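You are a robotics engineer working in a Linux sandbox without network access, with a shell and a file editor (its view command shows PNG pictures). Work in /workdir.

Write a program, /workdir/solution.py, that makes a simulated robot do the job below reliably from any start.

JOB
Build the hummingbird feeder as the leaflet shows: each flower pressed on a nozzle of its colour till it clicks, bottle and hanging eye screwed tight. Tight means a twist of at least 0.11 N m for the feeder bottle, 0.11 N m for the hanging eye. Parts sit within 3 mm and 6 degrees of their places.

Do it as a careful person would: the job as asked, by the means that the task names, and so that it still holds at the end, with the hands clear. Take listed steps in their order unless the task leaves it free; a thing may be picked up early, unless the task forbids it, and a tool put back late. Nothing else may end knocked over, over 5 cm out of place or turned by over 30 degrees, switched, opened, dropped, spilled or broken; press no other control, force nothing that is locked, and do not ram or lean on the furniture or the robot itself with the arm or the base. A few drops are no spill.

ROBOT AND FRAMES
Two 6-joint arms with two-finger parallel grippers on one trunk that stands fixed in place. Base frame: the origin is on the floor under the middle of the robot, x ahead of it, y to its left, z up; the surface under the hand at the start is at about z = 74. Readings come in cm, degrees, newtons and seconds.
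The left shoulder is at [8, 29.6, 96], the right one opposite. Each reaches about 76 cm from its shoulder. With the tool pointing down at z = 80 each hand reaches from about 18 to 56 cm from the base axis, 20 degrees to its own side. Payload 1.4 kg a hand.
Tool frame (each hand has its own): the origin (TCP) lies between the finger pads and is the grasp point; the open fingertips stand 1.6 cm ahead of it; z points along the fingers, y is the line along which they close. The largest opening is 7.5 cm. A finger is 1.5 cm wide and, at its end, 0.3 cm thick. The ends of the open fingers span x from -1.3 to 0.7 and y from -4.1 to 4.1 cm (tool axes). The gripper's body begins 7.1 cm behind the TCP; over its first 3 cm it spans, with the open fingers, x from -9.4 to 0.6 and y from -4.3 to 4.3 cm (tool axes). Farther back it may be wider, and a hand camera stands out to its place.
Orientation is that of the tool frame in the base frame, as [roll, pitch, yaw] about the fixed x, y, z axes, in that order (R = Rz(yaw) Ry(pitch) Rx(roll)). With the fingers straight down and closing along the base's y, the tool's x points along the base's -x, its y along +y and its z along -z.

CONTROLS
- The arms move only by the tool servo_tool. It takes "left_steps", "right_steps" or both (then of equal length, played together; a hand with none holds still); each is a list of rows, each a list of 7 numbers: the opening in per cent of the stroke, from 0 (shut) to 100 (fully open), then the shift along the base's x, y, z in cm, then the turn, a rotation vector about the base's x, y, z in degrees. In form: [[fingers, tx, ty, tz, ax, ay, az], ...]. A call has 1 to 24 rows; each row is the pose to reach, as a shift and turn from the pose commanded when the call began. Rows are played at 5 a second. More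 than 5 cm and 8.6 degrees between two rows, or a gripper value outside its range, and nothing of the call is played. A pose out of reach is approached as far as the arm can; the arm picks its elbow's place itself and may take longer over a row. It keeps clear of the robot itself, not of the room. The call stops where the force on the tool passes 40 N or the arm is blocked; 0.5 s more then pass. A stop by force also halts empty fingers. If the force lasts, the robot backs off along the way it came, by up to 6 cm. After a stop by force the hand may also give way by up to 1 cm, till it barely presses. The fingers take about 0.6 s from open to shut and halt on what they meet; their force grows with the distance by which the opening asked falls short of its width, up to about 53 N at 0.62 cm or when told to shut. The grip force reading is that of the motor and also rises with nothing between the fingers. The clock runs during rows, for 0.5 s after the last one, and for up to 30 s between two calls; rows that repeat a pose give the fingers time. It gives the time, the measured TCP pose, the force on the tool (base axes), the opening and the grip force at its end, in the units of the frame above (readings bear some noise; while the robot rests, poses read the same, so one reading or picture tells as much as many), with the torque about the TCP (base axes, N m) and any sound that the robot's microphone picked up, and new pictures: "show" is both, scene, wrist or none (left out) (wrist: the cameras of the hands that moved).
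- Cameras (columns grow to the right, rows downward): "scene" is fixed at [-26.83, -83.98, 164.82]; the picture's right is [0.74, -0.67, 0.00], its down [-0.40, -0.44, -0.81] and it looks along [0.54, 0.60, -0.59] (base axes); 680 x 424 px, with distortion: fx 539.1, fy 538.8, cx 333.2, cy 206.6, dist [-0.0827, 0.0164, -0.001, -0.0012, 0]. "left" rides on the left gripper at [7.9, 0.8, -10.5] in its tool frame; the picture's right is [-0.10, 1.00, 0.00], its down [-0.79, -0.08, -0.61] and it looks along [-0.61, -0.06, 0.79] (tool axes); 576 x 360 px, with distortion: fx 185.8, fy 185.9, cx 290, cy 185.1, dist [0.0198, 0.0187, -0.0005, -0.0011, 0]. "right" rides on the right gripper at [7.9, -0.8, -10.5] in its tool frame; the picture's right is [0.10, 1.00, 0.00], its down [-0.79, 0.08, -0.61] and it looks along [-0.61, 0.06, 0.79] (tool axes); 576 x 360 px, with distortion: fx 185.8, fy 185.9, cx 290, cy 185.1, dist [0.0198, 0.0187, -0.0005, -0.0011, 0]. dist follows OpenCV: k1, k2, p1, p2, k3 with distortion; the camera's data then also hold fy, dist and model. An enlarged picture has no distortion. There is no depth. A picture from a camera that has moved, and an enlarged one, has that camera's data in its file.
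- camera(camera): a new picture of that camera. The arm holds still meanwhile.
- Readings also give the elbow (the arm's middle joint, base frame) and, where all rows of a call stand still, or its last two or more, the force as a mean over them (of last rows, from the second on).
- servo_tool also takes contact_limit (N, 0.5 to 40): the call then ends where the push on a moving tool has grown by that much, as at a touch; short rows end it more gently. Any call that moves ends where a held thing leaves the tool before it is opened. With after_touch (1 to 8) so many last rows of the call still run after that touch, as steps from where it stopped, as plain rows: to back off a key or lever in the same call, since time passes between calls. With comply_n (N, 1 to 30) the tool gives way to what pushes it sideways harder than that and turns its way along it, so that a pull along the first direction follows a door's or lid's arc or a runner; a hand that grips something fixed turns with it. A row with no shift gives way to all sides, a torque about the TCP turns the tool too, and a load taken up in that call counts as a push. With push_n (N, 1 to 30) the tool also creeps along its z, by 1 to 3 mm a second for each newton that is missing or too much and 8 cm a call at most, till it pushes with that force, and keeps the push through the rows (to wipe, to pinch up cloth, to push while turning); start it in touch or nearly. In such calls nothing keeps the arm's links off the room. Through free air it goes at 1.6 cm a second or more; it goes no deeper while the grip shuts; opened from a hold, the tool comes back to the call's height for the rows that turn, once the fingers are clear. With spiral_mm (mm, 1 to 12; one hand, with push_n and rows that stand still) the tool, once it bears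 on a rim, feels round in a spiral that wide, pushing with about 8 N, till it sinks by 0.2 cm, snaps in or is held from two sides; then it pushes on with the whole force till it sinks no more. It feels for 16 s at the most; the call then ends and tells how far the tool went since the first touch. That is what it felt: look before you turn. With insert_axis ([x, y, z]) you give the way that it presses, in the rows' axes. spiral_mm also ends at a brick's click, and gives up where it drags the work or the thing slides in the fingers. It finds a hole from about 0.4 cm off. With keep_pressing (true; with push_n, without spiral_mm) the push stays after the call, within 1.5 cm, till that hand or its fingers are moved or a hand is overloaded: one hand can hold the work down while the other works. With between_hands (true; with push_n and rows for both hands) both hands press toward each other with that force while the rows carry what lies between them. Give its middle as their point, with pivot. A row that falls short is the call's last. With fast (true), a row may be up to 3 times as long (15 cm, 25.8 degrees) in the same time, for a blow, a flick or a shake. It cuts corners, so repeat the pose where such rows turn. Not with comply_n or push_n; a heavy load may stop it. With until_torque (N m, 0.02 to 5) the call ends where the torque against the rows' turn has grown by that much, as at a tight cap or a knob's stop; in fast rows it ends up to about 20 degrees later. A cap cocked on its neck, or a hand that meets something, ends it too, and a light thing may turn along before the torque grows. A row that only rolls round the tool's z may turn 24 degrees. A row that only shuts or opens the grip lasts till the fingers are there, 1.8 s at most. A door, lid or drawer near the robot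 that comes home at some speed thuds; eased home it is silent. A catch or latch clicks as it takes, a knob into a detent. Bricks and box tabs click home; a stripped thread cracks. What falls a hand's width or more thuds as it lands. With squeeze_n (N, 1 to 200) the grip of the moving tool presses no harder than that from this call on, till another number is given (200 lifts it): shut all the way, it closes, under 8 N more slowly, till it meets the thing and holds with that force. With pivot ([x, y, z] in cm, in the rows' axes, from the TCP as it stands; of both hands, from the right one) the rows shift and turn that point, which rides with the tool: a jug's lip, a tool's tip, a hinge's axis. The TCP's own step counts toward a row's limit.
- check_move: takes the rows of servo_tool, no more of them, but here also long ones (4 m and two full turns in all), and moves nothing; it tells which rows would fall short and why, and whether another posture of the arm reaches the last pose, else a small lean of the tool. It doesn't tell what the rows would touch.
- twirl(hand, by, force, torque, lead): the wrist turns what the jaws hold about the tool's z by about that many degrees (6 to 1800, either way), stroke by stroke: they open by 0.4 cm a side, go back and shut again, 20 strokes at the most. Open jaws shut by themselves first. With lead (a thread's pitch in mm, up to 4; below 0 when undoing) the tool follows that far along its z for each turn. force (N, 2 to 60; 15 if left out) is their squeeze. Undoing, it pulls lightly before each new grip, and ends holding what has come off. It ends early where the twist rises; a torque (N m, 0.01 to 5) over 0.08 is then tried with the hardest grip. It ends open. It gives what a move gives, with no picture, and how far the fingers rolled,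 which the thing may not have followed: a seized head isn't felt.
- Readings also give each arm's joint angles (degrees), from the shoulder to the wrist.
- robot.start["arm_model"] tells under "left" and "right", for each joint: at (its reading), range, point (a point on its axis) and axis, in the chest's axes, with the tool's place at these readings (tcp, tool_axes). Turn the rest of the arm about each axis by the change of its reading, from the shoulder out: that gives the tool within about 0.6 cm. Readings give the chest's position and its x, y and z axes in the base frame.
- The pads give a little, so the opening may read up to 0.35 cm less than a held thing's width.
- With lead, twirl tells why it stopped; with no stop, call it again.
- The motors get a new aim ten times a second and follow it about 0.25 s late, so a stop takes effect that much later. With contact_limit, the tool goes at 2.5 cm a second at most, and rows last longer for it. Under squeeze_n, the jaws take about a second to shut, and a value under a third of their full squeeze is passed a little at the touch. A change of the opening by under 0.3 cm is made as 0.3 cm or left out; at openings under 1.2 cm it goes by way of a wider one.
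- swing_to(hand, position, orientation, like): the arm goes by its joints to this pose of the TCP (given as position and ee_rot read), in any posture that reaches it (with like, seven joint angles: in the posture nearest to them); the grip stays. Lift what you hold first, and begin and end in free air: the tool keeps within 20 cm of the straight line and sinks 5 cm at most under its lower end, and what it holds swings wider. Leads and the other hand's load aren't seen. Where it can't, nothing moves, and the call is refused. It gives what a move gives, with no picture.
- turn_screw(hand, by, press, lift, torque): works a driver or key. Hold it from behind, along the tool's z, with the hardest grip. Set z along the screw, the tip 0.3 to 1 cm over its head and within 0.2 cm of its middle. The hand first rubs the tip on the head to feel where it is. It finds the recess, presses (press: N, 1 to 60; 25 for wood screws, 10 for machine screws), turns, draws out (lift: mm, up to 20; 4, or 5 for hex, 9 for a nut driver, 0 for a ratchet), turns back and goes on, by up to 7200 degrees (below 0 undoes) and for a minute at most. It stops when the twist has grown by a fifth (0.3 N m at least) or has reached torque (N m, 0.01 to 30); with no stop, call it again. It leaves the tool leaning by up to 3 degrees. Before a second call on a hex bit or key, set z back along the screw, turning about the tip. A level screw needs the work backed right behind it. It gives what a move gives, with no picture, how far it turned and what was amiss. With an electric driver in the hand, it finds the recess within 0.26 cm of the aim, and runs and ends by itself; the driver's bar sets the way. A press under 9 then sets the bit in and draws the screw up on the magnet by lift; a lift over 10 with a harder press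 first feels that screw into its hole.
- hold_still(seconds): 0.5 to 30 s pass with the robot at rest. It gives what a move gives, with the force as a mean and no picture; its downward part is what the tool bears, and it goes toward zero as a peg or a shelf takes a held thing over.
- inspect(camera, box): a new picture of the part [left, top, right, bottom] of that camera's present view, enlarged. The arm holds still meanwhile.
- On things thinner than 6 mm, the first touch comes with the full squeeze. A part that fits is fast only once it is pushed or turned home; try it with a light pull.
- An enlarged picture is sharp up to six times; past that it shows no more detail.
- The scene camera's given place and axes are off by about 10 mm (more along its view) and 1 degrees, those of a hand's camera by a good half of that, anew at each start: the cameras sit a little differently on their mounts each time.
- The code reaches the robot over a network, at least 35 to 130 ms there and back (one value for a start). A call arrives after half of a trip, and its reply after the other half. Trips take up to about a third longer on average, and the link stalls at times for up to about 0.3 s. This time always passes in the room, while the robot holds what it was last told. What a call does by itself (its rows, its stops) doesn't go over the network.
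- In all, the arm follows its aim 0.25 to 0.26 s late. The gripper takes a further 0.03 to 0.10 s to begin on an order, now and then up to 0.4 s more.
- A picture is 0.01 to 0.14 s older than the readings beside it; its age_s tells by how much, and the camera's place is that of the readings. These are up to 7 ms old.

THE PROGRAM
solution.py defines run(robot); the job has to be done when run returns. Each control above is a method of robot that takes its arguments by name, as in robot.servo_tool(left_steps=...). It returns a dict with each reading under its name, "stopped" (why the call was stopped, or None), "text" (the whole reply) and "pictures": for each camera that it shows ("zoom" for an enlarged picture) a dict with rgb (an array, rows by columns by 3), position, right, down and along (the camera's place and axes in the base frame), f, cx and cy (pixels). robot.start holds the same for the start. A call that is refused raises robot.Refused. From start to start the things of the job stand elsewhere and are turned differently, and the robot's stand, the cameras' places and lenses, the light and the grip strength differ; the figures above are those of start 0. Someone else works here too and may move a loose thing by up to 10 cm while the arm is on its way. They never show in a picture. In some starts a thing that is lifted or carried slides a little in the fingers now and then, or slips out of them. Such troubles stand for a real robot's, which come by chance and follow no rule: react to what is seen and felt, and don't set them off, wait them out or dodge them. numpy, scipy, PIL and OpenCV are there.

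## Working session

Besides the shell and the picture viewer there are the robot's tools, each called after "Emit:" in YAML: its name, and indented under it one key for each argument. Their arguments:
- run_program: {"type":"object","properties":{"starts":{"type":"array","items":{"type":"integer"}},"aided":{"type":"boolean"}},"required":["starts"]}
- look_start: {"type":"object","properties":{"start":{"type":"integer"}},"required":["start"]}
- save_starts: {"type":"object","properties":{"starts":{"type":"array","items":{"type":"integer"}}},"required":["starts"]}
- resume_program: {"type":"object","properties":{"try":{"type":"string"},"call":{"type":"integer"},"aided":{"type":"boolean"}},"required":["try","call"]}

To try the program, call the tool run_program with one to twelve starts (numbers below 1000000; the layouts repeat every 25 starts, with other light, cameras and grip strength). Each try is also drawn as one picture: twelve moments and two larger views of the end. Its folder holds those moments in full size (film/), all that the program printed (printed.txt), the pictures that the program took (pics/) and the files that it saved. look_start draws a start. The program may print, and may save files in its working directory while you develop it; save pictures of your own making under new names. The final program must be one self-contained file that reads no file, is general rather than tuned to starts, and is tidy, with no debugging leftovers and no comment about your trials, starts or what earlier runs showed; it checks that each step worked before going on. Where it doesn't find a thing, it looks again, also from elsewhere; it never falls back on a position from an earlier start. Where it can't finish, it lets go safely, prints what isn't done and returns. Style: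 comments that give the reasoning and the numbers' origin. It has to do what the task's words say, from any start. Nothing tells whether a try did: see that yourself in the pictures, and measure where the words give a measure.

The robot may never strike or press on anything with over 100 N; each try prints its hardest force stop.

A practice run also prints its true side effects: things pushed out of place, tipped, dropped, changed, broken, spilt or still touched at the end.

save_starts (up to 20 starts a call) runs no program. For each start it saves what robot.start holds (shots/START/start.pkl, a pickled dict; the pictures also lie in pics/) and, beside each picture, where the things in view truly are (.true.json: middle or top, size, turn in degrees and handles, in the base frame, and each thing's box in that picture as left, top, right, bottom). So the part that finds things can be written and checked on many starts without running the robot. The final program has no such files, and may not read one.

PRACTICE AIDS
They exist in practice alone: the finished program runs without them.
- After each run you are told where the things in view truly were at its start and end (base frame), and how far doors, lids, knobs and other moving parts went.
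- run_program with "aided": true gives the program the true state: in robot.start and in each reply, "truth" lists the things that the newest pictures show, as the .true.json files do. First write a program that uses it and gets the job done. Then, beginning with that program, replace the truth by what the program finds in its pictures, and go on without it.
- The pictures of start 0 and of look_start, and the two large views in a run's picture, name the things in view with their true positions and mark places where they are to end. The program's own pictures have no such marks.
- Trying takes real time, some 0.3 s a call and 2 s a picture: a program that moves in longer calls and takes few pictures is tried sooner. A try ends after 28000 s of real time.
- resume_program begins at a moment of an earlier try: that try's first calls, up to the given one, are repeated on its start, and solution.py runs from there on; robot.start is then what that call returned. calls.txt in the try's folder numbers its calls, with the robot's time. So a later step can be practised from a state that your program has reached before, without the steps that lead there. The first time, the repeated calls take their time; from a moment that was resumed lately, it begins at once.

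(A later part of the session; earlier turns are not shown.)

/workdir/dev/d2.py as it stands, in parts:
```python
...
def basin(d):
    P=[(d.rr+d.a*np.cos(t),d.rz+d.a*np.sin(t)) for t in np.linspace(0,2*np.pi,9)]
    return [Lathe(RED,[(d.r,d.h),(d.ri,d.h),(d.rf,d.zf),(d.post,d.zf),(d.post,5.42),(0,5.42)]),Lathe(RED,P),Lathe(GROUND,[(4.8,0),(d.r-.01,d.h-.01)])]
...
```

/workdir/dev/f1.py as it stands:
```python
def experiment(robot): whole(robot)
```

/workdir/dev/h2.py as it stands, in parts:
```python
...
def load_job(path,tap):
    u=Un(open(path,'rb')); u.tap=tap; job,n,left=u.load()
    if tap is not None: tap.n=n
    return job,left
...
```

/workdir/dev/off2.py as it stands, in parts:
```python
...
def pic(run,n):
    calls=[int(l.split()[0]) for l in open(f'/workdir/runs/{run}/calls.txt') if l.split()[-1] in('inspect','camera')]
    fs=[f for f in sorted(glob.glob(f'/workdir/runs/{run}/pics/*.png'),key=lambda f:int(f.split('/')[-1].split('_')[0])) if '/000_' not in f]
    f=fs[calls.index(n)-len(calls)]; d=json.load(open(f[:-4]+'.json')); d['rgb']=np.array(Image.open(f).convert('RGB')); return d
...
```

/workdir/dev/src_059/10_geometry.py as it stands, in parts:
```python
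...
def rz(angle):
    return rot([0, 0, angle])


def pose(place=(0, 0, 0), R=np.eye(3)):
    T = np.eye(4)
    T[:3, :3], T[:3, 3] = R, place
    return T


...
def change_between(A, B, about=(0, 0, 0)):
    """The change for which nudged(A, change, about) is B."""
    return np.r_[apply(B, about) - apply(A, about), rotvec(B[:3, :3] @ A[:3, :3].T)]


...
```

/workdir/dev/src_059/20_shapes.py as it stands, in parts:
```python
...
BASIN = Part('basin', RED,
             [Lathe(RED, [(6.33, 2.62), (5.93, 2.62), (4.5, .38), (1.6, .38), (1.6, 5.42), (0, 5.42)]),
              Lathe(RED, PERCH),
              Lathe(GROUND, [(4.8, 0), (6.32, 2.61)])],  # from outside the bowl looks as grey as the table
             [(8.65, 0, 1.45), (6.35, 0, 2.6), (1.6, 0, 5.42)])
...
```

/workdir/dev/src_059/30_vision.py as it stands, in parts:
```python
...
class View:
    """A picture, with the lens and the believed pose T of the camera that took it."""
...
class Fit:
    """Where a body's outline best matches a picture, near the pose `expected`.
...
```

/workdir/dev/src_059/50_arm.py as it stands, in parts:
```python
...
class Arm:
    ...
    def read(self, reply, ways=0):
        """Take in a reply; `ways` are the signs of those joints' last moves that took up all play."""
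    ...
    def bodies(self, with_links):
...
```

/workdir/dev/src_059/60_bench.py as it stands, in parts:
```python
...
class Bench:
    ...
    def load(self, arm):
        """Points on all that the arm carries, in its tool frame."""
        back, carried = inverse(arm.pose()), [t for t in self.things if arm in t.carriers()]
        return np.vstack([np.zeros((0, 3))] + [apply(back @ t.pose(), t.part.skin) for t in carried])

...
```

```bash
cd /workdir; sed -n 130,300p runs/059_start512/log.txt | cut -c1-190
```

```text
      fit[35] right yellow flower n0 q0.00 s0.0 d[0. 0. 0. 0. 0. 0.] sd[0.13 0.19 0.13] -> 0
   [36] r n3 at[39.08 -2.93 79.73] off[0.33 0.05 0.82] F[-0.6, 0.3, 1.3] T[0.0, 0.08, -0.02] g4.57  
      fit[37] right yellow flower n158 q0.66 s2.3 d[-0.22 -0.08  0.14  0.    0.06 -0.05] sd[0.11 0.11 0.11] -> [0.02 0.02 0.07]
   [38] r n9 at[39.03 -3.35 79.29] off[ 0.4  -0.45  0.33] F[1.2, -0.9, 0.8] T[-0.03, 0.01, 0.03] g4.57  
   [39] r n9 at[39.18 -3.04 79.72] off[ 0.51 -0.25  0.71] F[-0.3, -1.1, 0.4] T[-0.02, -0.03, 0.04] g4.57  
   [40] r n8 at[39.2  -3.04 76.71] off[ 0.59 -0.21  0.9 ] F[-0.8, -1.1, 1.9] T[-0.04, -0.01, 0.05] g4.57  
   [41] r n3 at[39.15 -3.05 76.56] off[ 0.54 -0.21  0.75] F[-1.4, -2.2, 2.3] T[0.02, -0.02, 0.0] g2.95 {'squeeze_n': 40} 
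  [41] close_on right yellow flower slant0 tilt0 at[39 -3 77] gap 2.95
   [42] r n6 at[39.05 -3.08 79.53] off[ 0.01 -0.56 -0.93] F[-0.1, -0.8, -1.8] T[0.0, -0.05, 0.04] g2.95  
      fit[43] right yellow flower n141 q0.65 s1.2 d[-0.14 -0.1   0.08  0.12  0.7  -0.83] sd[0.14 0.11 0.17] -> [0.03 0.03 0.06]
   route [4.5 2.  2.  0. ] 0.2 (18, [[41, -3, 80], [43, -14, 83], [42, -23, 81], [39, -32, 79]])
   [44] r n19 at[ 34.14 -33.8   78.73] off[ 0.09  0.37 -0.05] F[4.6, -0.3, -1.7] T[0.04, 0.06, 0.03] g2.95  
  [44] carry right  q[ -7  27 117  30  -1   5] tilt1 slid[ 0.16 -0.   -0.07 -0.49  0.51  0.82]
      fit[45] right yellow flower n141 q0.75 s0.4 d[-0.02  0.    0.03  0.38 -0.37  0.23] sd[0.16 0.06 0.17] -> [0.04 0.01 0.06]
      fit[46] right basin n271 q0.69 s2.4 d[-0.63  0.25 -0.14 -0.31  0.28  0.31] sd[0.31 0.21 0.27] -> [0.08 0.1  0.04]
      fit[46] right hood n19 q0.03 s0.0 d[-0. -0. -0.  0.  0. -0.] sd[0.17 0.11 0.11] -> [0.17 0.11 0.11]
      fit[46] right bottle n91 q0.87 s2.8 d[-0.38 -0.18 -0.1   0.31  0.17 -0.12] sd[0.23 0.12 0.16] -> [0.06 0.08 0.06]
      fit[46] right ant cup n144 q0.83 s0.5 d[-0.03 -0.04  0.02  0.04 -0.03  0.03] sd[0.08 0.09 0.08] -> [0.06 0.06 0.05]
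      fit[46] right hanging eye n19 q0.93 s0.3 d[ 0.01 -0.    0.01  0.   -0.2  -0.  ] sd[0.09 0.07 0.08] -> [0.08 0.05 0.08]
   [47] r n7 at[ 33.82 -34.03  77.57] off[ 0.25 -0.4   0.45] F[-0.9, -1.3, 3.0] T[-0.02, -0.01, 0.01] g2.95  
   [48] r n7 at[ 33.94 -34.04  76.52] off[ 0.37 -0.43  0.79] F[-0.4, -0.2, 4.3] T[0.07, 0.05, -0.01] g2.95  
   [49] r n5 at[ 33.94 -34.04  76.49] off[ 0.32 -0.45  1.02] F[-0.7, -1.1, 6.1] T[0.07, 0.04, 0.01] g2.95  
   [50] r n2 at[ 33.88 -34.07  76.6 ] off[ 0.14 -0.22 -0.17] F[2.1, -0.7, -1.0] T[0.01, 0.01, -0.06] g2.95  
   [51] r n3 at[ 33.69 -34.06  76.56] off[-0.04 -0.2  -0.21] F[3.5, -0.1, -1.9] T[0.02, 0.03, -0.03] g4.14  
   [52] r n5 at[ 33.99 -34.04  79.68] off[-0.33 -0.13 -0.55] F[-0.4, -0.9, -1.9] T[0.01, -0.06, 0.03] g4.14  
      fit[53] right yellow flower n158 q0.69 s1.3 d[-0.12 -0.06  0.17 -0.    0.05  0.6 ] sd[0.63 0.66 0.13] -> [0.03 0.01 0.07]
  [53] set_down right   
  [53] pick right basin slant20 tilt20 at[56 -4 79]
   [54] r n13 at[53.82 -5.4  86.9 ] off[-0.04 -0.56  0.03] F[-10.1, -5.8, -2.9] T[0.03, -0.08, 0.02] g4.64  
      fit[55] right basin n475 q0.74 s3.4 d[ 1.17  0.77  0.54  0.07 -0.55  0.01] sd[0.88 0.47 0.19] -> [0.01 0.01 0.02]
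      fit[55] right white flower n86 q0.88 s1.5 d[-0.03  0.02  0.15  0.2  -0.05 -0.01] sd[0.12 0.11 0.12] -> [0.05 0.1  0.08]
      fit[55] right white flower n81 q0.69 s1.1 d[ 0.01  0.    0.13  0.15 -0.    0.02] sd[0.12 0.16 0.13] -> [0.05 0.16 0.08]
      fit[55] right white flower n28 q0.73 s0.4 d[ 0.01  0.01  0.04  0.02 -0.04  0.02] sd[0.1  0.14 0.11] -> [0.09 0.13 0.1 ]
      fit[55] right yellow flower n78 q0.58 s1.5 d[ 0.06 -0.    0.15  0.11 -0.11 -0.07] sd[0.12 0.2  0.12] -> [0.09 0.2  0.09]
   [56] r n3 at[56.28 -4.19 83.23] off[ 0.88 -0.22  1.27] F[-11.2, -7.3, -0.5] T[0.0, -0.06, 0.0] g4.64  
      fit[57] right basin n413 q0.06 s2.6 d[ 1.06  0.7   0.13  0.17  0.04 -0.01] sd[0.55 0.3  0.13] -> [0.03 0.02 0.04]
      fit[58] right basin n424 q0.07 s1.3 d[ 0.55  0.22  0.08  0.04 -0.12 -0.01] sd[0.55 0.3  0.13] -> [0.03 0.03 0.06]
basin: the basin is not where it was
  [58] recover 
      fit[59] right white flower n83 q0.08 s3.1 d[ 1.6   0.85  0.17  0.15 -0.04 -0.08] sd[0.56 0.31 0.15] -> [0.21 0.17 0.12]
      fit[59] right white flower n77 q0.11 s1.2 d[ 0.65  0.32  0.04  0.03 -0.01 -0.05] sd[0.57 0.34 0.2 ] -> [0.2  0.21 0.13]
      fit[59] right white flower n77 q0.00 s0.3 d[ 0.14  0.06  0.   -0.   -0.   -0.01] sd[0.56 0.33 0.18] -> [0.43 0.29 0.17]
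      fit[59] right yellow flower n74 q0.02 s0.4 d[-0.18 -0.09 -0.05 -0.04  0.01  0.02] sd[0.58 0.36 0.23] -> [0.39 0.3  0.2 ]
      fit[59] right basin n450 q0.72 s11.8 d[-1.16 -0.76  1.43  0.64 -2.25 -0.11] sd[10.02 10.01  0.13] -> [0.01 0.01 0.02]
      fit[59] right yellow flower n68 q0.65 s0.5 d[-0.11 -0.36  0.07  0.07 -0.01 -7.01] sd[10.04 10.02  0.2 ] -> [0.29 0.86 0.19]
      fit[59] right white flower n80 q0.75 s0.4 d[-0.06 -0.13  0.04  0.08 -0.02 -2.32] sd[10.02 10.01  0.1 ] -> [0.08 0.21 0.1 ]
  [59] pick right basin slant30 tilt30 at[58 -3 79]
   [60] r n4 at[55.52 -4.41 86.71] off[-0.18 -0.71 -1.94] F[13.1, 6.7, 1.0] T[-0.08, 0.08, 0.0] g4.64  
      fit[61] right basin n443 q0.01 s0.4 d[-0.39 -0.19  0.04  0.04 -0.06 -0.  ] sd[1.39 0.73 0.13] -> [0.08 0.13 0.12]
      fit[61] right white flower n85 q0.01 s0.2 d[-0.32 -0.16 -0.   -0.    0.    0.04] sd[1.4  0.76 0.17] -> [0.36 0.31 0.17]
      fit[61] right white flower n83 q0.19 s1.1 d[-0.12 -0.18 -0.24 -0.25 -0.04  0.01] sd[1.35 0.72 0.23] -> [0.08 0.21 0.1 ]
      fit[61] right white flower n81 q0.38 s2.4 d[ 1.71  0.57 -0.31 -0.38  0.05 -0.25] sd[1.35 0.72 0.2 ] -> [0.21 0.25 0.13]
      fit[61] right yellow flower n69 q0.00 s0.0 d[-0.05 -0.03 -0.   -0.    0.   -0.01] sd[1.45 1.13 0.31] -> [1.39 1.11 0.31]
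      fit[62] right basin n406 q0.03 s0.2 d[ 0.08  0.05 -0.   -0.02  0.06 -0.  ] sd[1.39 0.73 0.13] -> [0.04 0.04 0.06]
      fit[63] right basin n436 q0.02 s0.6 d[ 0.67  0.31  0.02  0.   -0.03  0.01] sd[1.39 0.73 0.13] -> [0.08 0.1  0.11]
basin: the basin is not where it was
  [63] recover 
      fit[64] right white flower n78 q0.01 s2.9 d[ 3.99  2.08  0.08  0.09 -0.05  0.16] sd[1.4  0.76 0.17] -> [0.48 0.38 0.16]
      fit[64] right white flower n78 q0.16 s1.9 d[-2.37 -1.28 -0.16 -0.16 -0.    0.04] sd[1.35 0.72 0.23] -> [0.1  0.21 0.11]
      fit[64] right white flower n82 q0.25 s1.9 d[ 2.02  1.14  0.2   0.22 -0.08  0.02] sd[1.35 0.72 0.2 ] -> [0.21 0.25 0.13]
      fit[64] right yellow flower n69 q0.04 s0.4 d[ 0.52  0.22 -0.01 -0.01 -0.    0.62] sd[1.45 1.13 0.31] -> [0.65 0.84 0.27]
      fit[65] scene hood n163 q0.99 s0.2 d[-0.01 -0.02  0.01  0.01  0.03  0.01] sd[0.16 0.19 0.21] -> [0.13 0.15 0.18]
      fit[65] scene bottle n190 q0.91 s1.6 d[ 0.17  0.18 -0.33 -0.02 -0.05 -0.01] sd[0.12 0.12 0.22] -> [0.08 0.07 0.14]
      fit[65] scene ant cup n148 q0.84 s0.5 d[-0.04 -0.06  0.05  0.03 -0.    0.02] sd[0.12 0.2  0.21] -> [0.1  0.19 0.19]
      fit[65] scene yellow flower n87 q0.82 s0.5 d[ 0.05 -0.04  0.03  0.01 -0.01 -0.05] sd[0.15 0.2  0.21] -> [0.08 0.16 0.21]
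      fit[65] scene hanging eye n62 q0.95 s0.6 d[-0.02  0.01 -0.02 -0.3  -0.09  0.17] sd[0.13 0.18 0.22] -> [0.12 0.17 0.21]
      fit[65] scene dish n153 q0.45 s0.1 d[-0.    0.   -0.   -0.02  0.03 -0.  ] sd[10.01 10.01  0.21] -> [0.18 0.13 0.2 ]
      fit[66] scene hood n95 q0.98 s0.4 d[ 0.    0.01  0.01  0.03  0.04 -0.01] sd[0.16 0.18 0.21] -> [0.13 0.17 0.19]
      fit[66] scene cover n311 q0.90 s0.6 d[-0.05 -0.15  0.08  0.02 -0.05 -0.02] sd[0.1  0.33 0.21] -> [0.08 0.27 0.17]
      fit[66] scene ant cup n173 q0.89 s0.7 d[-0.06 -0.12  0.11  0.07 -0.04  0.01] sd[0.11 0.2  0.21] -> [0.1  0.18 0.18]
      fit[66] scene yellow flower n75 q0.87 s0.4 d[-0.   -0.01  0.04  0.02 -0.01  0.01] sd[0.1  0.17 0.21] -> [0.08 0.16 0.21]
      fit[66] scene hanging eye n75 q0.95 s0.4 d[-0.    0.01 -0.02 -0.25  0.02  0.04] sd[0.12 0.17 0.21] -> [0.11 0.17 0.21]
      fit[66] scene white flower n0 q0.00 s0.0 d[ 0.88  0.41  0.    0.    0.   -0.32] sd[0.58 0.48 0.21] -> 0
      fit[66] scene white flower n0 q0.00 s0.0 d[0. 0. 0. 0. 0. 0.] sd[0.18 0.33 0.21] -> 0
      fit[66] scene yellow flower n0 q0.00 s0.0 d[0. 0. 0. 0. 0. 0.] sd[0.11 0.38 0.21] -> 0
      fit[66] scene white flower n0 q0.00 s0.0 d[0. 0. 0. 0. 0. 0.] sd[0.14 0.36 0.21] -> 0
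      fit[66] scene basin n479 q0.91 s1.2 d[ 0.17  0.28 -0.23 -0.1   0.08  0.  ] sd[10.01 10.01  0.21] -> [0.06 0.1  0.08]
  [66] pick right basin slant20 tilt20 at[55 -5 79]
   [67] r n4 at[54.39 -4.91 81.76] off[ 0.15 -0.21  0.61] F[-9.5, -6.5, -2.4] T[0.0, -0.01, -0.04] g4.64  
      fit[68] right basin n358 q0.12 s2.1 d[-1.64 -0.85 -0.11 -0.04  0.03 -0.01] sd[0.84 0.46 0.13] -> [0.08 0.05 0.08]
      fit[69] right basin n432 q0.25 s5.2 d[-0.1  -0.37 -0.57 -0.94  0.07 -0.05] sd[0.84 0.46 0.13] -> [0.02 0.04 0.04]
basin: the basin is not where it was
  [69] recover 
      fit[70] right white flower n80 q0.11 s1.6 d[ 1.54  0.77  0.04  0.04 -0.03 -0.63] sd[0.97 0.56 0.17] -> [0.2  0.29 0.14]
      fit[70] right white flower n75 q0.06 s1.1 d[-0.18 -0.16 -0.23 -0.22 -0.02 -0.02] sd[0.86 0.48 0.23] -> [0.16 0.23 0.13]
      fit[70] right white flower n0 q0.00 s0.0 d[0. 0. 0. 0. 0. 0.] sd[0.85 0.47 0.2 ] -> 0
      fit[70] right yellow flower n26 q0.00 s0.1 d[-0.04 -0.04 -0.01 -0.01  0.    0.01] sd[1.05 1.01 0.31] -> [1.03 1.   0.31]
      fit[70] right basin n450 q0.80 s10.8 d[ 0.85  0.57 -1.39 -0.59  1.06 -0.07] sd[10.04 10.02  0.13] -> [0.01 0.01 0.02]
      fit[70] right yellow flower n70 q0.66 s0.1 d[ 0.01  0.06 -0.    0.01  0.02 -0.38] sd[10.05 10.02  0.19] -> [0.22 0.67 0.18]
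      fit[70] right white flower n83 q0.89 s0.2 d[-0.01 -0.04  0.01  0.04 -0.   -1.85] sd[10.04 10.02  0.1 ] -> [0.07 0.18 0.1 ]
  [70] pick right basin slant30 tilt30 at[55 -4 78]
   [71] r n4 at[53.73 -4.63 88.12] off[ 0.43 -0.22  0.41] F[7.3, 3.5, 2.3] T[-0.06, 0.09, 0.1] g4.64  
      fit[72] right basin n313 q0.36 s4.3 d[-2.12 -1.63  0.22 -0.47 -0.1  -0.11] sd[0.85 0.47 0.13] -> [0.06 0.04 0.05]
      fit[72] right white flower n87 q0.80 s4.5 d[-1.62 -1.57 -0.44 -0.65  0.06 -0.62] sd[0.86 0.51 0.17] -> [0.08 0.16 0.14]
      fit[72] right white flower n0 q0.00 s0.0 d[-1.28 -0.65 -0.11 -0.12  0.06  0.14] sd[0.6  0.36 0.2 ] -> 0
      fit[72] right white flower n84 q0.70 s4.8 d[-1.35 -1.15 -0.59 -0.69  0.41 -0.15] sd[0.6  0.35 0.18] -> [0.14 0.21 0.13]
      fit[72] right yellow flower n72 q0.73 s1.6 d[-0.18 -0.52 -0.15 -0.14  0.06 -3.02] sd[0.26 0.58 0.18] -> [0.16 0.42 0.16]
      fit[73] right basin n336 q0.04 s2.1 d[-0.    0.26 -0.03  0.06  0.13 -0.1 ] sd[0.14 0.14 0.12] -> [0.06 0.03 0.05]
      fit[74] right basin n344 q0.07 s2.3 d[ 0.2   0.28 -0.01  0.04  0.    0.03] sd[0.15 0.14 0.12] -> [0.08 0.06 0.07]
basin: the basin is not where it was
  [74] recover 
      fit[75] right white flower n90 q0.12 s0.5 d[-0.    0.02  0.01  0.01  0.01 -0.01] sd[0.09 0.15 0.12] -> [0.08 0.14 0.12]
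      fit[75] right white flower n84 q0.11 s0.1 d[-0.   -0.   -0.01 -0.01  0.01 -0.03] sd[0.16 0.2  0.13] -> [0.15 0.2  0.12]
      fit[75] right yellow flower n72 q0.07 s0.2 d[ 0.    0.03  0.01 -0.01 -0.    0.1 ] sd[0.17 0.43 0.16] -> [0.17 0.42 0.16]
      fit[75] right yellow flower n74 q0.60 s0.3 d[-0.    0.01  0.04  0.05 -0.03  1.82] sd[10.02 10.01  0.18] -> [0.22 0.55 0.17]
      fit[75] right white flower n86 q0.86 s0.5 d[-0.04 -0.08  0.05  0.05 -0.02 -0.76] sd[10.01 10.01  0.12] -> [0.08 0.16 0.12]
      fit[75] right white flower n84 q0.72 s0.2 d[-0.13 -0.29  0.02  0.02 -0.02  2.28] sd[10.01 10.01  0.14] -> [0.18 0.27 0.13]
      fit[76] scene hood n163 q0.96 s0.1 d[-0.02 -0.02  0.03 -0.    0.01  0.  ] sd[0.16 0.18 0.21] -> [0.13 0.15 0.18]
      fit[76] scene bottle n190 q0.91 s1.5 d[ 0.15  0.16 -0.3  -0.01 -0.03 -0.02] sd[0.12 0.11 0.21] -> [0.08 0.07 0.14]
      fit[76] scene ant cup n148 q0.85 s0.4 d[-0.03 -0.05  0.04  0.02  0.    0.01] sd[0.11 0.2  0.21] -> [0.1  0.19 0.19]
      fit[76] scene yellow flower n87 q0.82 s0.2 d[-0.01 -0.02  0.03  0.01 -0.01 -0.03] sd[0.09 0.16 0.21] -> [0.08 0.16 0.21]
      fit[76] scene hanging eye n63 q0.96 s0.3 d[-0.    0.01 -0.01 -0.14 -0.05  0.05] sd[0.12 0.17 0.21] -> [0.11 0.17 0.21]
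      fit[76] scene dish n153 q0.42 s0.1 d[ 0.    0.01 -0.   -0.02  0.03  0.  ] sd[10.01 10.01  0.21] -> [0.18 0.13 0.2 ]
      fit[77] scene hood n95 q0.98 s0.3 d[-0.    0.    0.01  0.04  0.03 -0.01] sd[0.16 0.18 0.21] -> [0.13 0.16 0.19]
      fit[77] scene cover n402 q0.90 s1.2 d[-0.13 -0.36  0.22  0.02  0.02 -0.  ] sd[0.1  0.33 0.21] -> [0.07 0.23 0.14]
      fit[77] scene ant cup n173 q0.90 s0.6 d[-0.06 -0.11  0.11  0.06 -0.04  0.  ] sd[0.11 0.2  0.21] -> [0.09 0.17 0.18]
      fit[77] scene yellow flower n75 q0.86 s0.4 d[-0.01 -0.02  0.04  0.02 -0.01  0.02] sd[0.09 0.16 0.21] -> [0.08 0.16 0.21]
      fit[77] scene hanging eye n75 q0.95 s0.2 d[ 0.    0.01 -0.02 -0.13  0.01 -0.03] sd[0.12 0.17 0.21] -> [0.11 0.16 0.21]
      fit[77] scene white flower n74 q0.07 s0.2 d[ 0.02  0.03  0.    0.   -0.   -0.08] sd[0.2  0.34 0.21] -> [0.18 0.33 0.21]
      fit[77] scene yellow flower n0 q0.00 s0.0 d[0. 0. 0. 0. 0. 0.] sd[0.11 0.38 0.21] -> 0
      fit[77] scene white flower n0 q0.00 s0.0 d[0. 0. 0. 0. 0. 0.] sd[0.14 0.36 0.21] -> 0
      fit[77] scene white flower n0 q0.00 s0.0 d[0. 0. 0. 0. 0. 0.] sd[0.25 0.4  0.21] -> 0
      fit[77] scene basin n480 q0.88 s1.1 d[ 0.15  0.26 -0.21 -0.1   0.06  0.  ] sd[10.01 10.01  0.21] -> [0.06 0.1  0.08]
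      fit[77] scene white flower n84 q0.87 s0.1 d[-0.01 -0.02  0.01  0.02 -0.   -0.62] sd[10.01 10.01  0.21] -> [0.15 0.31 0.21]
  [77] pick right basin slant-10 tilt10 at[56 -4 79]
   [78] r n18 at[53.8  -5.58 82.45] off[-0.11  0.37  0.61] F[-6.0, -1.7, 0.3] T[-0.01, -0.07, 0.09] g4.64  
   [79] r n18 at[53.75 -4.67 88.  ] off[ 0.07 -0.42 -0.69] F[6.8, 3.2, 0.7] T[0.02, 0.07, -0.03] g4.64  
basin: the right hand did not get where it should
  [79] recover 
      fit[80] right basin n375 q0.74 s5.5 d[-0.06  0.39 -0.68 -0.1   0.51  0.04] sd[0.34 0.23 0.14] -> [0.02 0.01 0.02]
      fit[80] right white flower n89 q0.88 s1.2 d[-0.34 -0.23 -0.11 -0.11  0.08  0.08] sd[0.35 0.25 0.17] -> [0.07 0.14 0.12]
      fit[80] right white flower n0 q0.00 s0.0 d[0. 0. 0. 0. 0. 0.] sd[0.14 0.19 0.16] -> 0
      fit[80] right white flower n82 q0.01 s0.3 d[ 0.03 -0.01  0.01  0.01 -0.01  0.02] sd[0.21 0.29 0.16] -> [0.2  0.27 0.16]
      fit[80] right yellow flower n74 q0.03 s1.0 d[ 0.11  0.2   0.16  0.13 -0.08  1.57] sd[0.29 0.52 0.22] -> [0.24 0.49 0.18]
      fit[80] right yellow flower n72 q0.62 s0.1 d[ 0.02  0.01 -0.01 -0.    0.01 -1.5 ] sd[10.02 10.01  0.2 ] -> [0.21 0.54 0.19]
      fit[80] right white flower n84 q0.77 s0.1 d[ 0.   -0.01 -0.01  0.   -0.    0.88] sd[10.01 10.01  0.15] -> [0.18 0.26 0.14]
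  [80] pick right basin slant20 tilt20 at[55 -4 79]
   [81] r n4 at[54.21 -4.88 81.99] off[-0.3   0.15  0.24] F[-13.2, -6.5, -1.4] T[0.03, -0.07, -0.06] g4.64  
      fit[82] right basin n442 q0.77 s4.2 d[ 0.78  0.9  -0.27  0.33 -0.11 -0.01] sd[0.55 0.31 0.13] -> [0.01 0.   0.01]
   [83] r n8 at[54.77 -4.46 81.79] off[-0.16  0.19  0.47] F[-4.1, -0.8, -0.5] T[-0.02, 0.05, -0.04] g4.64  
   [84] r n8 at[54.59 -4.6  81.44] off[-0.24  0.17 -0.18] F[-8.0, -3.1, -3.1] T[0.01, -0.08, -0.09] g4.64  
   [85] r n8 at[54.84 -4.43 81.95] off[-0.05  0.34  0.11] F[5.6, 3.3, 0.7] T[-0.03, 0.07, -0.06] g4.64  
   [86] r n8 at[54.67 -4.58 81.96] off[-0.21  0.19  0.04] F[-4.5, -1.8, -0.8] T[-0.01, 0.01, 0.0] g4.64  
      fit[87] right basin n389 q0.61 s4.8 d[ 0.31  0.37 -0.53  0.03  0.28  0.02] sd[0.33 0.2  0.12] -> [0.01 0.01 0.01]
   [88] r n8 at[55.19 -4.13 83.33] off[0.16 0.48 1.55] F[1.2, 0.9, 2.6] T[-0.05, 0.0, -0.09] g4.64  
   [89] r n8 at[54.83 -4.45 82.09] off[-0.01  0.33  0.5 ] F[4.1, 2.8, 0.6] T[-0.04, 0.08, -0.08] g4.64  
      fit[90] right basin n385 q0.76 s3.8 d[ 0.4   0.32 -0.25 -0.18  0.5   0.01] sd[0.21 0.14 0.1 ] -> [0.01 0.01 0.01]
   [91] r n8 at[55.3  -4.25 82.61] off[0.27 0.38 1.12] F[-9.4, -4.9, -1.5] T[0.02, -0.1, -0.03] g4.64  
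   [92] r n8 at[54.89 -4.34 82.22] off[0.07 0.41 0.8 ] F[2.5, 2.8, 0.3] T[-0.06, 0.02, -0.07] g4.64  
   [93] r n8 at[54.78 -4.51 82.01] off[-0.    0.3   0.55] F[3.1, 2.2, 1.0] T[-0.03, 0.04, -0.05] g4.64  
   [94] r n8 at[54.65 -4.61 82.02] off[-0.12  0.2   0.47] F[-9.3, -4.6, -1.8] T[-0.06, -0.06, -0.05] g4.64  
   [95] r n8 at[55.54 -4.23 79.17] off[0.09 0.36 1.41] F[-3.3, -0.8, 1.5] T[-0.02, 0.04, -0.08] g4.64  
   [96] r n5 at[55.62 -4.28 78.41] off[0.09 0.31 1.23] F[-2.2, -0.3, 1.3] T[-0.02, 0.08, -0.06] g4.64  
   [97] r n3 at[55.44 -4.37 77.79] off[-0.1   0.21  0.6 ] F[-5.5, -2.6, 0.7] T[-0.02, -0.03, -0.06] g3.28 {'squeeze_n': 40} 
  [97] close_on right basin slant20 tilt20 at[55 -4 79] gap 3.28
   [98] r n6 at[54.75 -4.66 81.75] off[-0.29 -0.   -1.33] F[5.7, 2.0, -2.1] T[-0.01, -0.04, 0.01] g3.28  
      fit[99] right basin n349 q0.71 s4.4 d[ 0.33  0.08 -0.65 -0.12  0.4   0.01] sd[0.16 0.09 0.17] -> [0.01 0.01 0.01]
   route [4.5 2.  2.  0. ] 0.1 (21, [[56, -3, 84], [50, -2, 85], [45, -2, 85], [39, -3, 84], [32, -6, 81]])
   [100] r n22 at[30.55 -8.72 80.79] off[ 0.18 -0.52  0.07] F[2.9, 0.9, -1.2] T[-0.02, 0.03, -0.04] g3.28  
  [100] carry right  q[ 39  17 123  20  16  50] tilt20 slid[-0.09 -0.01  0.64  0.01  0.39 -0.  ]
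      fit[101] right basin n355 q0.68 s2.5 d[-0.03  0.05 -0.4   0.03  0.31  0.  ] sd[0.06 0.16 0.16] -> [0.   0.01 0.01]
      fit[102] right cover n65 q0.38 s1.2 d[-0.02 -0.18 -0.36 -0.45  0.09 -0.01] sd[0.81 0.68 0.32] -> [0.13 0.28 0.13]
      fit[102] right white flower n74 q0.78 s0.4 d[ 0.04 -0.08  0.02 -0.01 -0.09 -0.09] sd[0.81 0.68 0.33] -> [0.34 0.45 0.17]
      fit[102] right white flower n68 q0.66 s0.7 d[-0.11 -0.22  0.15  0.1  -0.15 -0.33] sd[0.39 0.52 0.24] -> [0.36 0.45 0.15]
      fit[102] right white flower n0 q0.00 s0.0 d[0. 0. 0. 0. 0. 0.] sd[0.3  0.4  0.19] -> 0
      fit[102] right yellow flower n0 q0.00 s0.0 d[0. 0. 0. 0. 0. 0.] sd[0.29 0.4  0.23] -> 0
      fit[102] right yellow flower n61 q0.49 s0.5 d[-0.08  0.01 -0.02 -0.04 -0.05 -0.  ] sd[0.39 0.64 0.22] -> [0.36 0.64 0.15]
   [103] r n7 at[30.29 -8.59 80.02] off[0.27 0.06 0.65] F[0.1, -1.1, 0.7] T[-0.03, 0.01, 0.05] g3.28  
   [104] r n7 at[30.35 -8.57 78.74] off[0.23 0.11 0.77] F[0.6, -1.2, 3.1] T[-0.13, 0.1, -0.03] g3.28  
   [105] r n2 at[30.22 -8.7  78.81] off[-0.26 -0.44 -0.55] F[-0.5, -0.7, -3.5] T[0.05, -0.06, -0.04] g3.28  
   [106] r n3 at[30.31 -8.63 79.  ] off[-0.16 -0.36 -0.34] F[-0.9, -1.2, -2.1] T[-0.01, -0.01, -0.02] g4.5  
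```

```bash
cd /workdir; dev/mk f1.py; cat dev/off2.py; python3 - <<'E'
exec(open('/workdir/dev/off2.py').read())
L=pickle.load(open('runs/059_start512/lags.pkl','rb'))
for l in L:
    if 53<=l[0]<=100: print(l[0],l[1],'q',l[2],'cmd-q',l[3]-l[2],'ways',l[5])
E
sed -n 50,62p runs/059_start512/calls.txt | cut -c1-300
```

```text
import json,glob,pickle
exec(open('/workdir/solution.py').read())
from PIL import Image
def pic(run,n):
    calls=[int(l.split()[0]) for l in open(f'/workdir/runs/{run}/calls.txt') if l.split()[-1] in('inspect','camera')]
    fs=[f for f in sorted(glob.glob(f'/workdir/runs/{run}/pics/*.png'),key=lambda f:int(f.split('/')[-1].split('_')[0])) if '/000_' not in f]
    f=fs[calls.index(n)-len(calls)]; d=json.load(open(f[:-4]+'.json')); d['rgb']=np.array(Image.open(f).convert('RGB')); return d
def state(run,cp,n):
    job,_=load_job(f'/workdir/runs/{run}/cp_{cp}.pkl',None)
    lags=pickle.load(open(f'/workdir/runs/{run}/lags.pkl','rb')); shots=pickle.load(open(f'/workdir/runs/{run}/shots.pkl','rb'))
    for a in job.arms:
        l=[k for k in lags if k[0]<=n and k[1]==a.side]
        if l: a.q=l[-1][2]
    return job,[s for s in shots if s['n']==n]
54 right q [27.27 58.68 38.87 57.06  0.46  3.5 ] cmd-q [ 0.4   1.44 -2.67  1.19  0.34  0.11] ways [ 1.  1. -1.  1.  1. -1.]
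56 right q [27.4  67.87 28.76 53.97  0.43  3.79] cmd-q [0.45 0.47 1.35 0.26 0.51 0.03] ways [ 0.  1. -1. -1.  0.  0.]
60 right q [27.4  50.77 53.63 39.3   0.42  3.56] cmd-q [ 0.35 -2.62  1.8  -2.55  0.52 -0.41] ways [ 0. -1.  1. -1.  0. -0.]
67 right q [27.4  60.9  44.11 47.94  1.03  3.98] cmd-q [ 0.37  1.9  -2.56  1.77 -0.39  0.02] ways [ 0.  1. -1.  1.  0.  0.]
71 right q [ 29.12  43.5   65.72  33.21  -7.29 -10.87] cmd-q [ 0.49 -0.42  1.56 -0.9  -0.47 -0.8 ] ways [ 1. -1.  1. -1. -1. -1.]
78 right q [  19.67   59.66   49.5    62.19    8.68 -108.6 ] cmd-q [-0.59  0.73  0.06 -0.27  0.63  0.01] ways [-1.  1. -1.  1.  1. -1.]
79 right q [ 28.96  43.61  65.65  33.71  -7.39 -10.82] cmd-q [ 0.51 -0.93  0.55 -0.79 -0.28  0.25] ways [ 1. -1.  1. -1. -1.  1.]
81 right q [ 27.88  60.82  44.97  48.78  -4.85 -10.31] cmd-q [-0.34  1.02 -1.43  0.49  0.23  0.04] ways [-1.  1. -1.  1.  1.  0.]
83 right q [ 28.2   66.47  34.67  53.24  -4.9  -10.94] cmd-q [-0.33  0.85 -0.66  0.05  0.37  0.23] ways [-1.  1.  1. -1.  1.  1.]
84 right q [ 28.13  64.97  38.35  51.25  -4.85 -10.72] cmd-q [-0.35  0.04 -0.41  0.05  0.3   0.04] ways [-1.  1.  1. -1.  1.  1.]
85 right q [ 28.18  64.46  38.27  51.07  -5.05 -10.96] cmd-q [-0.44 -0.28  0.76 -0.34  0.5   0.25] ways [-1.  1.  1. -1.  1.  1.]
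86 right q [ 28.09  63.68  39.72  50.69  -5.   -11.  ] cmd-q [-0.38  0.15 -0.15 -0.17  0.46  0.3 ] ways [-1.  1.  1. -1.  1.  1.]
88 right q [ 28.22  64.51  35.94  51.93  -4.62 -11.03] cmd-q [-0.38  1.38  0.38 -0.15  0.2   0.21] ways [-1.  1.  1. -1.  1.  1.]
89 right q [ 28.11  64.86  37.74  51.33  -4.68 -11.09] cmd-q [-0.33  0.33  0.35 -0.18  0.2   0.31] ways [-1.  1.  1. -1.  1.  1.]
91 right q [ 28.15  67.49  31.56  54.29  -4.86 -10.98] cmd-q [-0.31  0.48  1.24 -0.39  0.41  0.17] ways [-1.  1.  1. -1.  1.  1.]
92 right q [ 28.21  65.88  35.4   52.76  -4.72 -10.84] cmd-q [-0.4   0.41  0.79 -0.36  0.27  0.06] ways [-1.  1.  1. -1.  1.  1.]
93 right q [ 28.12  64.93  37.63  51.71  -4.87 -11.04] cmd-q [-0.36  0.5   0.13 -0.07  0.39  0.25] ways [-1.  1.  1. -1.  1.  1.]
94 right q [ 28.06  64.44  38.48  51.63  -4.75 -10.92] cmd-q [-0.3   0.43  0.17 -0.44  0.26  0.16] ways [-1.  1.  1. -1.  1.  1.]
95 right q [ 28.    67.65  38.64  47.35  -4.78 -10.97] cmd-q [-0.34  1.    1.01 -1.14  0.31  0.3 ] ways [-0.  1.  1. -1.  0.  0.]
96 right q [ 27.94  68.46  38.72  46.67  -4.82 -10.94] cmd-q [-0.3   0.71  1.21 -1.27  0.34  0.3 ] ways [-0.  0.  0. -1.  0.  0.]
97 right q [ 27.89  68.2   40.58  45.34  -4.57 -10.73] cmd-q [-0.25  0.97 -0.65  0.07  0.09  0.09] ways 0
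98 right q [ 27.89  64.68  38.41  51.85  -4.58 -10.71] cmd-q [-0.2  -1.53  0.32 -0.22  0.27  0.11] ways [-0. -1. -1.  1.  0.  0.]
100 right q [ 39.37  17.33 123.32  20.19  16.13  49.62] cmd-q [ 1.01 -0.15  0.64 -1.47 -0.36  0.11] ways [ 1. -1.  1. -1.  1.  1.]
50 97.4 s servo_tool
51 98.6 s servo_tool
52 100.2 s servo_tool
53 100.3 s inspect
54 103.9 s servo_tool
55 104.0 s camera
56 105.8 s servo_tool
57 105.9 s inspect
58 106.2 s camera
59 106.4 s camera
60 109.7 s servo_tool
61 109.8 s camera
62 110.4 s inspect
```

```bash
cd /workdir; ls runs/059_start512/pics | sed -n 1,80p | tr '\n' ' '
```

```text
000_left.json 000_left.png 000_right.json 000_right.png 000_scene.json 000_scene.png 004_zoom.json 004_zoom.png 005_zoom.json 005_zoom.png 007_zoom.json 007_zoom.png 008_zoom.json 008_zoom.png 009_zoom.json 009_zoom.png 010_zoom.json 010_zoom.png 016_zoom.json 016_zoom.png 018_zoom.json 018_zoom.png 019_right.json 019_right.png 022_right.json 022_right.png 024_right.json 024_right.png 031_zoom.json 031_zoom.png 033_zoom.json 033_zoom.png 034_left.json 034_left.png 037_left.json 037_left.png 039_left.json 039_left.png 045_right.json 045_right.png 047_zoom.json 047_zoom.png 055_zoom.json 055_zoom.png 058_zoom.json 058_zoom.png 059_right.json 059_right.png 067_zoom.json 067_zoom.png 070_right.json 070_right.png 072_zoom.json 072_zoom.png 073_right.json 073_right.png 074_right.json 074_right.png 077_right.json 077_right.png 078_zoom.json 078_zoom.png 079_right.json 079_right.png 080_right.json 080_right.png 081_zoom.json 081_zoom.png 082_zoom.json 082_zoom.png 085_zoom.json 085_zoom.png 086_right.json 086_right.png 087_right.json 087_right.png 089_right.json 089_right.png 090_zoom.json 090_zoom.png 
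```

```bash
cd /workdir; python3 - <<'E'
exec(open('/workdir/dev/off2.py').read())
run='059_start512'
L=pickle.load(open(f'runs/{run}/lags.pkl','rb'))
job,_=load_job(f'/workdir/runs/{run}/cp_finding_the_parts.pkl',None)
a=job.right
print(a.beliefs.x[a.own]); print(job.basin.place)
for n in (55,58,59,61,63,69,70,72,74,75,80,82,87,90):
    l=[k for k in L if k[0]<=n and k[1]=='right'][-1]; a.q=l[2]
    v=View(pic(run,n),a.camera)
    doubt=np.diag([1.5,1.5,1.5,2,2,.1])**2
    f=Fit(v,BASIN.solids,BASIN.middle,job.basin.pose(),doubt,job.bodies(a.camera,[job.basin]))
    f=Fit(v,BASIN.solids,BASIN.middle,f.T,doubt/9,job.bodies(a.camera,[job.basin]))
    d=change_between(job.basin.pose(),f.T,BASIN.middle)
    print(n,'q',a.q[1:4],'Q %.2f'%f.quality,'rad/tan/z',d[:3]@rz(a.q[0]),'rot',d[3:]@rz(a.q[0]))
E
```

```text
[-0.42 -0.36  3.96  2.17  1.34 -1.55  0.9   0.03  0.09 -0.7  -1.17  0.18  0.16  0.05 -0.34  0.01 -0.36  0.02  0.41  0.6   1.    0.41  0.01  0.    0.   -0.   -0.01 -0.  ]
[55.71 -4.57 73.97]
55 q [58.68 38.87 57.06] Q 0.75 rad/tan/z [1.49 0.08 0.6 ] rot [-0.38 -0.64 -0.  ]
58 q [67.87 28.76 53.97] Q 0.75 rad/tan/z [4.25 0.11 2.83] rot [-0.27 -5.29  0.  ]
59 q [67.87 28.76 53.97] Q 0.79 rad/tan/z [3.8  0.12 2.15] rot [-0.24 -3.97 -0.  ]
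61 q [50.77 53.63 39.3 ] Q 0.49 rad/tan/z [-6.36 -0.18  0.66] rot [0.61 1.32 0.  ]
63 q [50.77 53.63 39.3 ] Q 0.02 rad/tan/z [-1.59 -2.8  -1.93] rot [-0.66 -0.04 -0.  ]
69 q [60.9  44.11 47.94] Q 0.80 rad/tan/z [ 0.51  0.06 -0.23] rot [-0.23  0.16 -0.  ]
70 q [60.9  44.11 47.94] Q 0.81 rad/tan/z [ 0.5   0.06 -0.22] rot [-0.23  0.17  0.  ]
72 q [43.5  65.72 33.21] Q 0.83 rad/tan/z [-0.91  0.14 -1.12] rot [-0.27  1.56 -0.  ]
74 q [43.5  65.72 33.21] Q 0.77 rad/tan/z [ 0.21  0.11 -0.09] rot [-0.33 -0.16 -0.  ]
75 q [43.5  65.72 33.21] Q 0.75 rad/tan/z [ 0.21  0.1  -0.09] rot [-0.31 -0.13  0.  ]
80 q [43.61 65.65 33.71] Q 0.74 rad/tan/z [-0.07  0.06 -0.29] rot [-0.39  0.3   0.  ]
82 q [60.82 44.97 48.78] Q 0.71 rad/tan/z [0.96 0.13 0.27] rot [-0.16 -0.73 -0.  ]
87 q [63.68 39.72 50.69] Q 0.71 rad/tan/z [ 0.8   0.11 -0.09] rot [-0.14  0.13  0.  ]
90 q [64.86 37.74 51.33] Q 0.72 rad/tan/z [ 0.95  0.14 -0.08] rot [-0.14  0.18 -0.  ]
```

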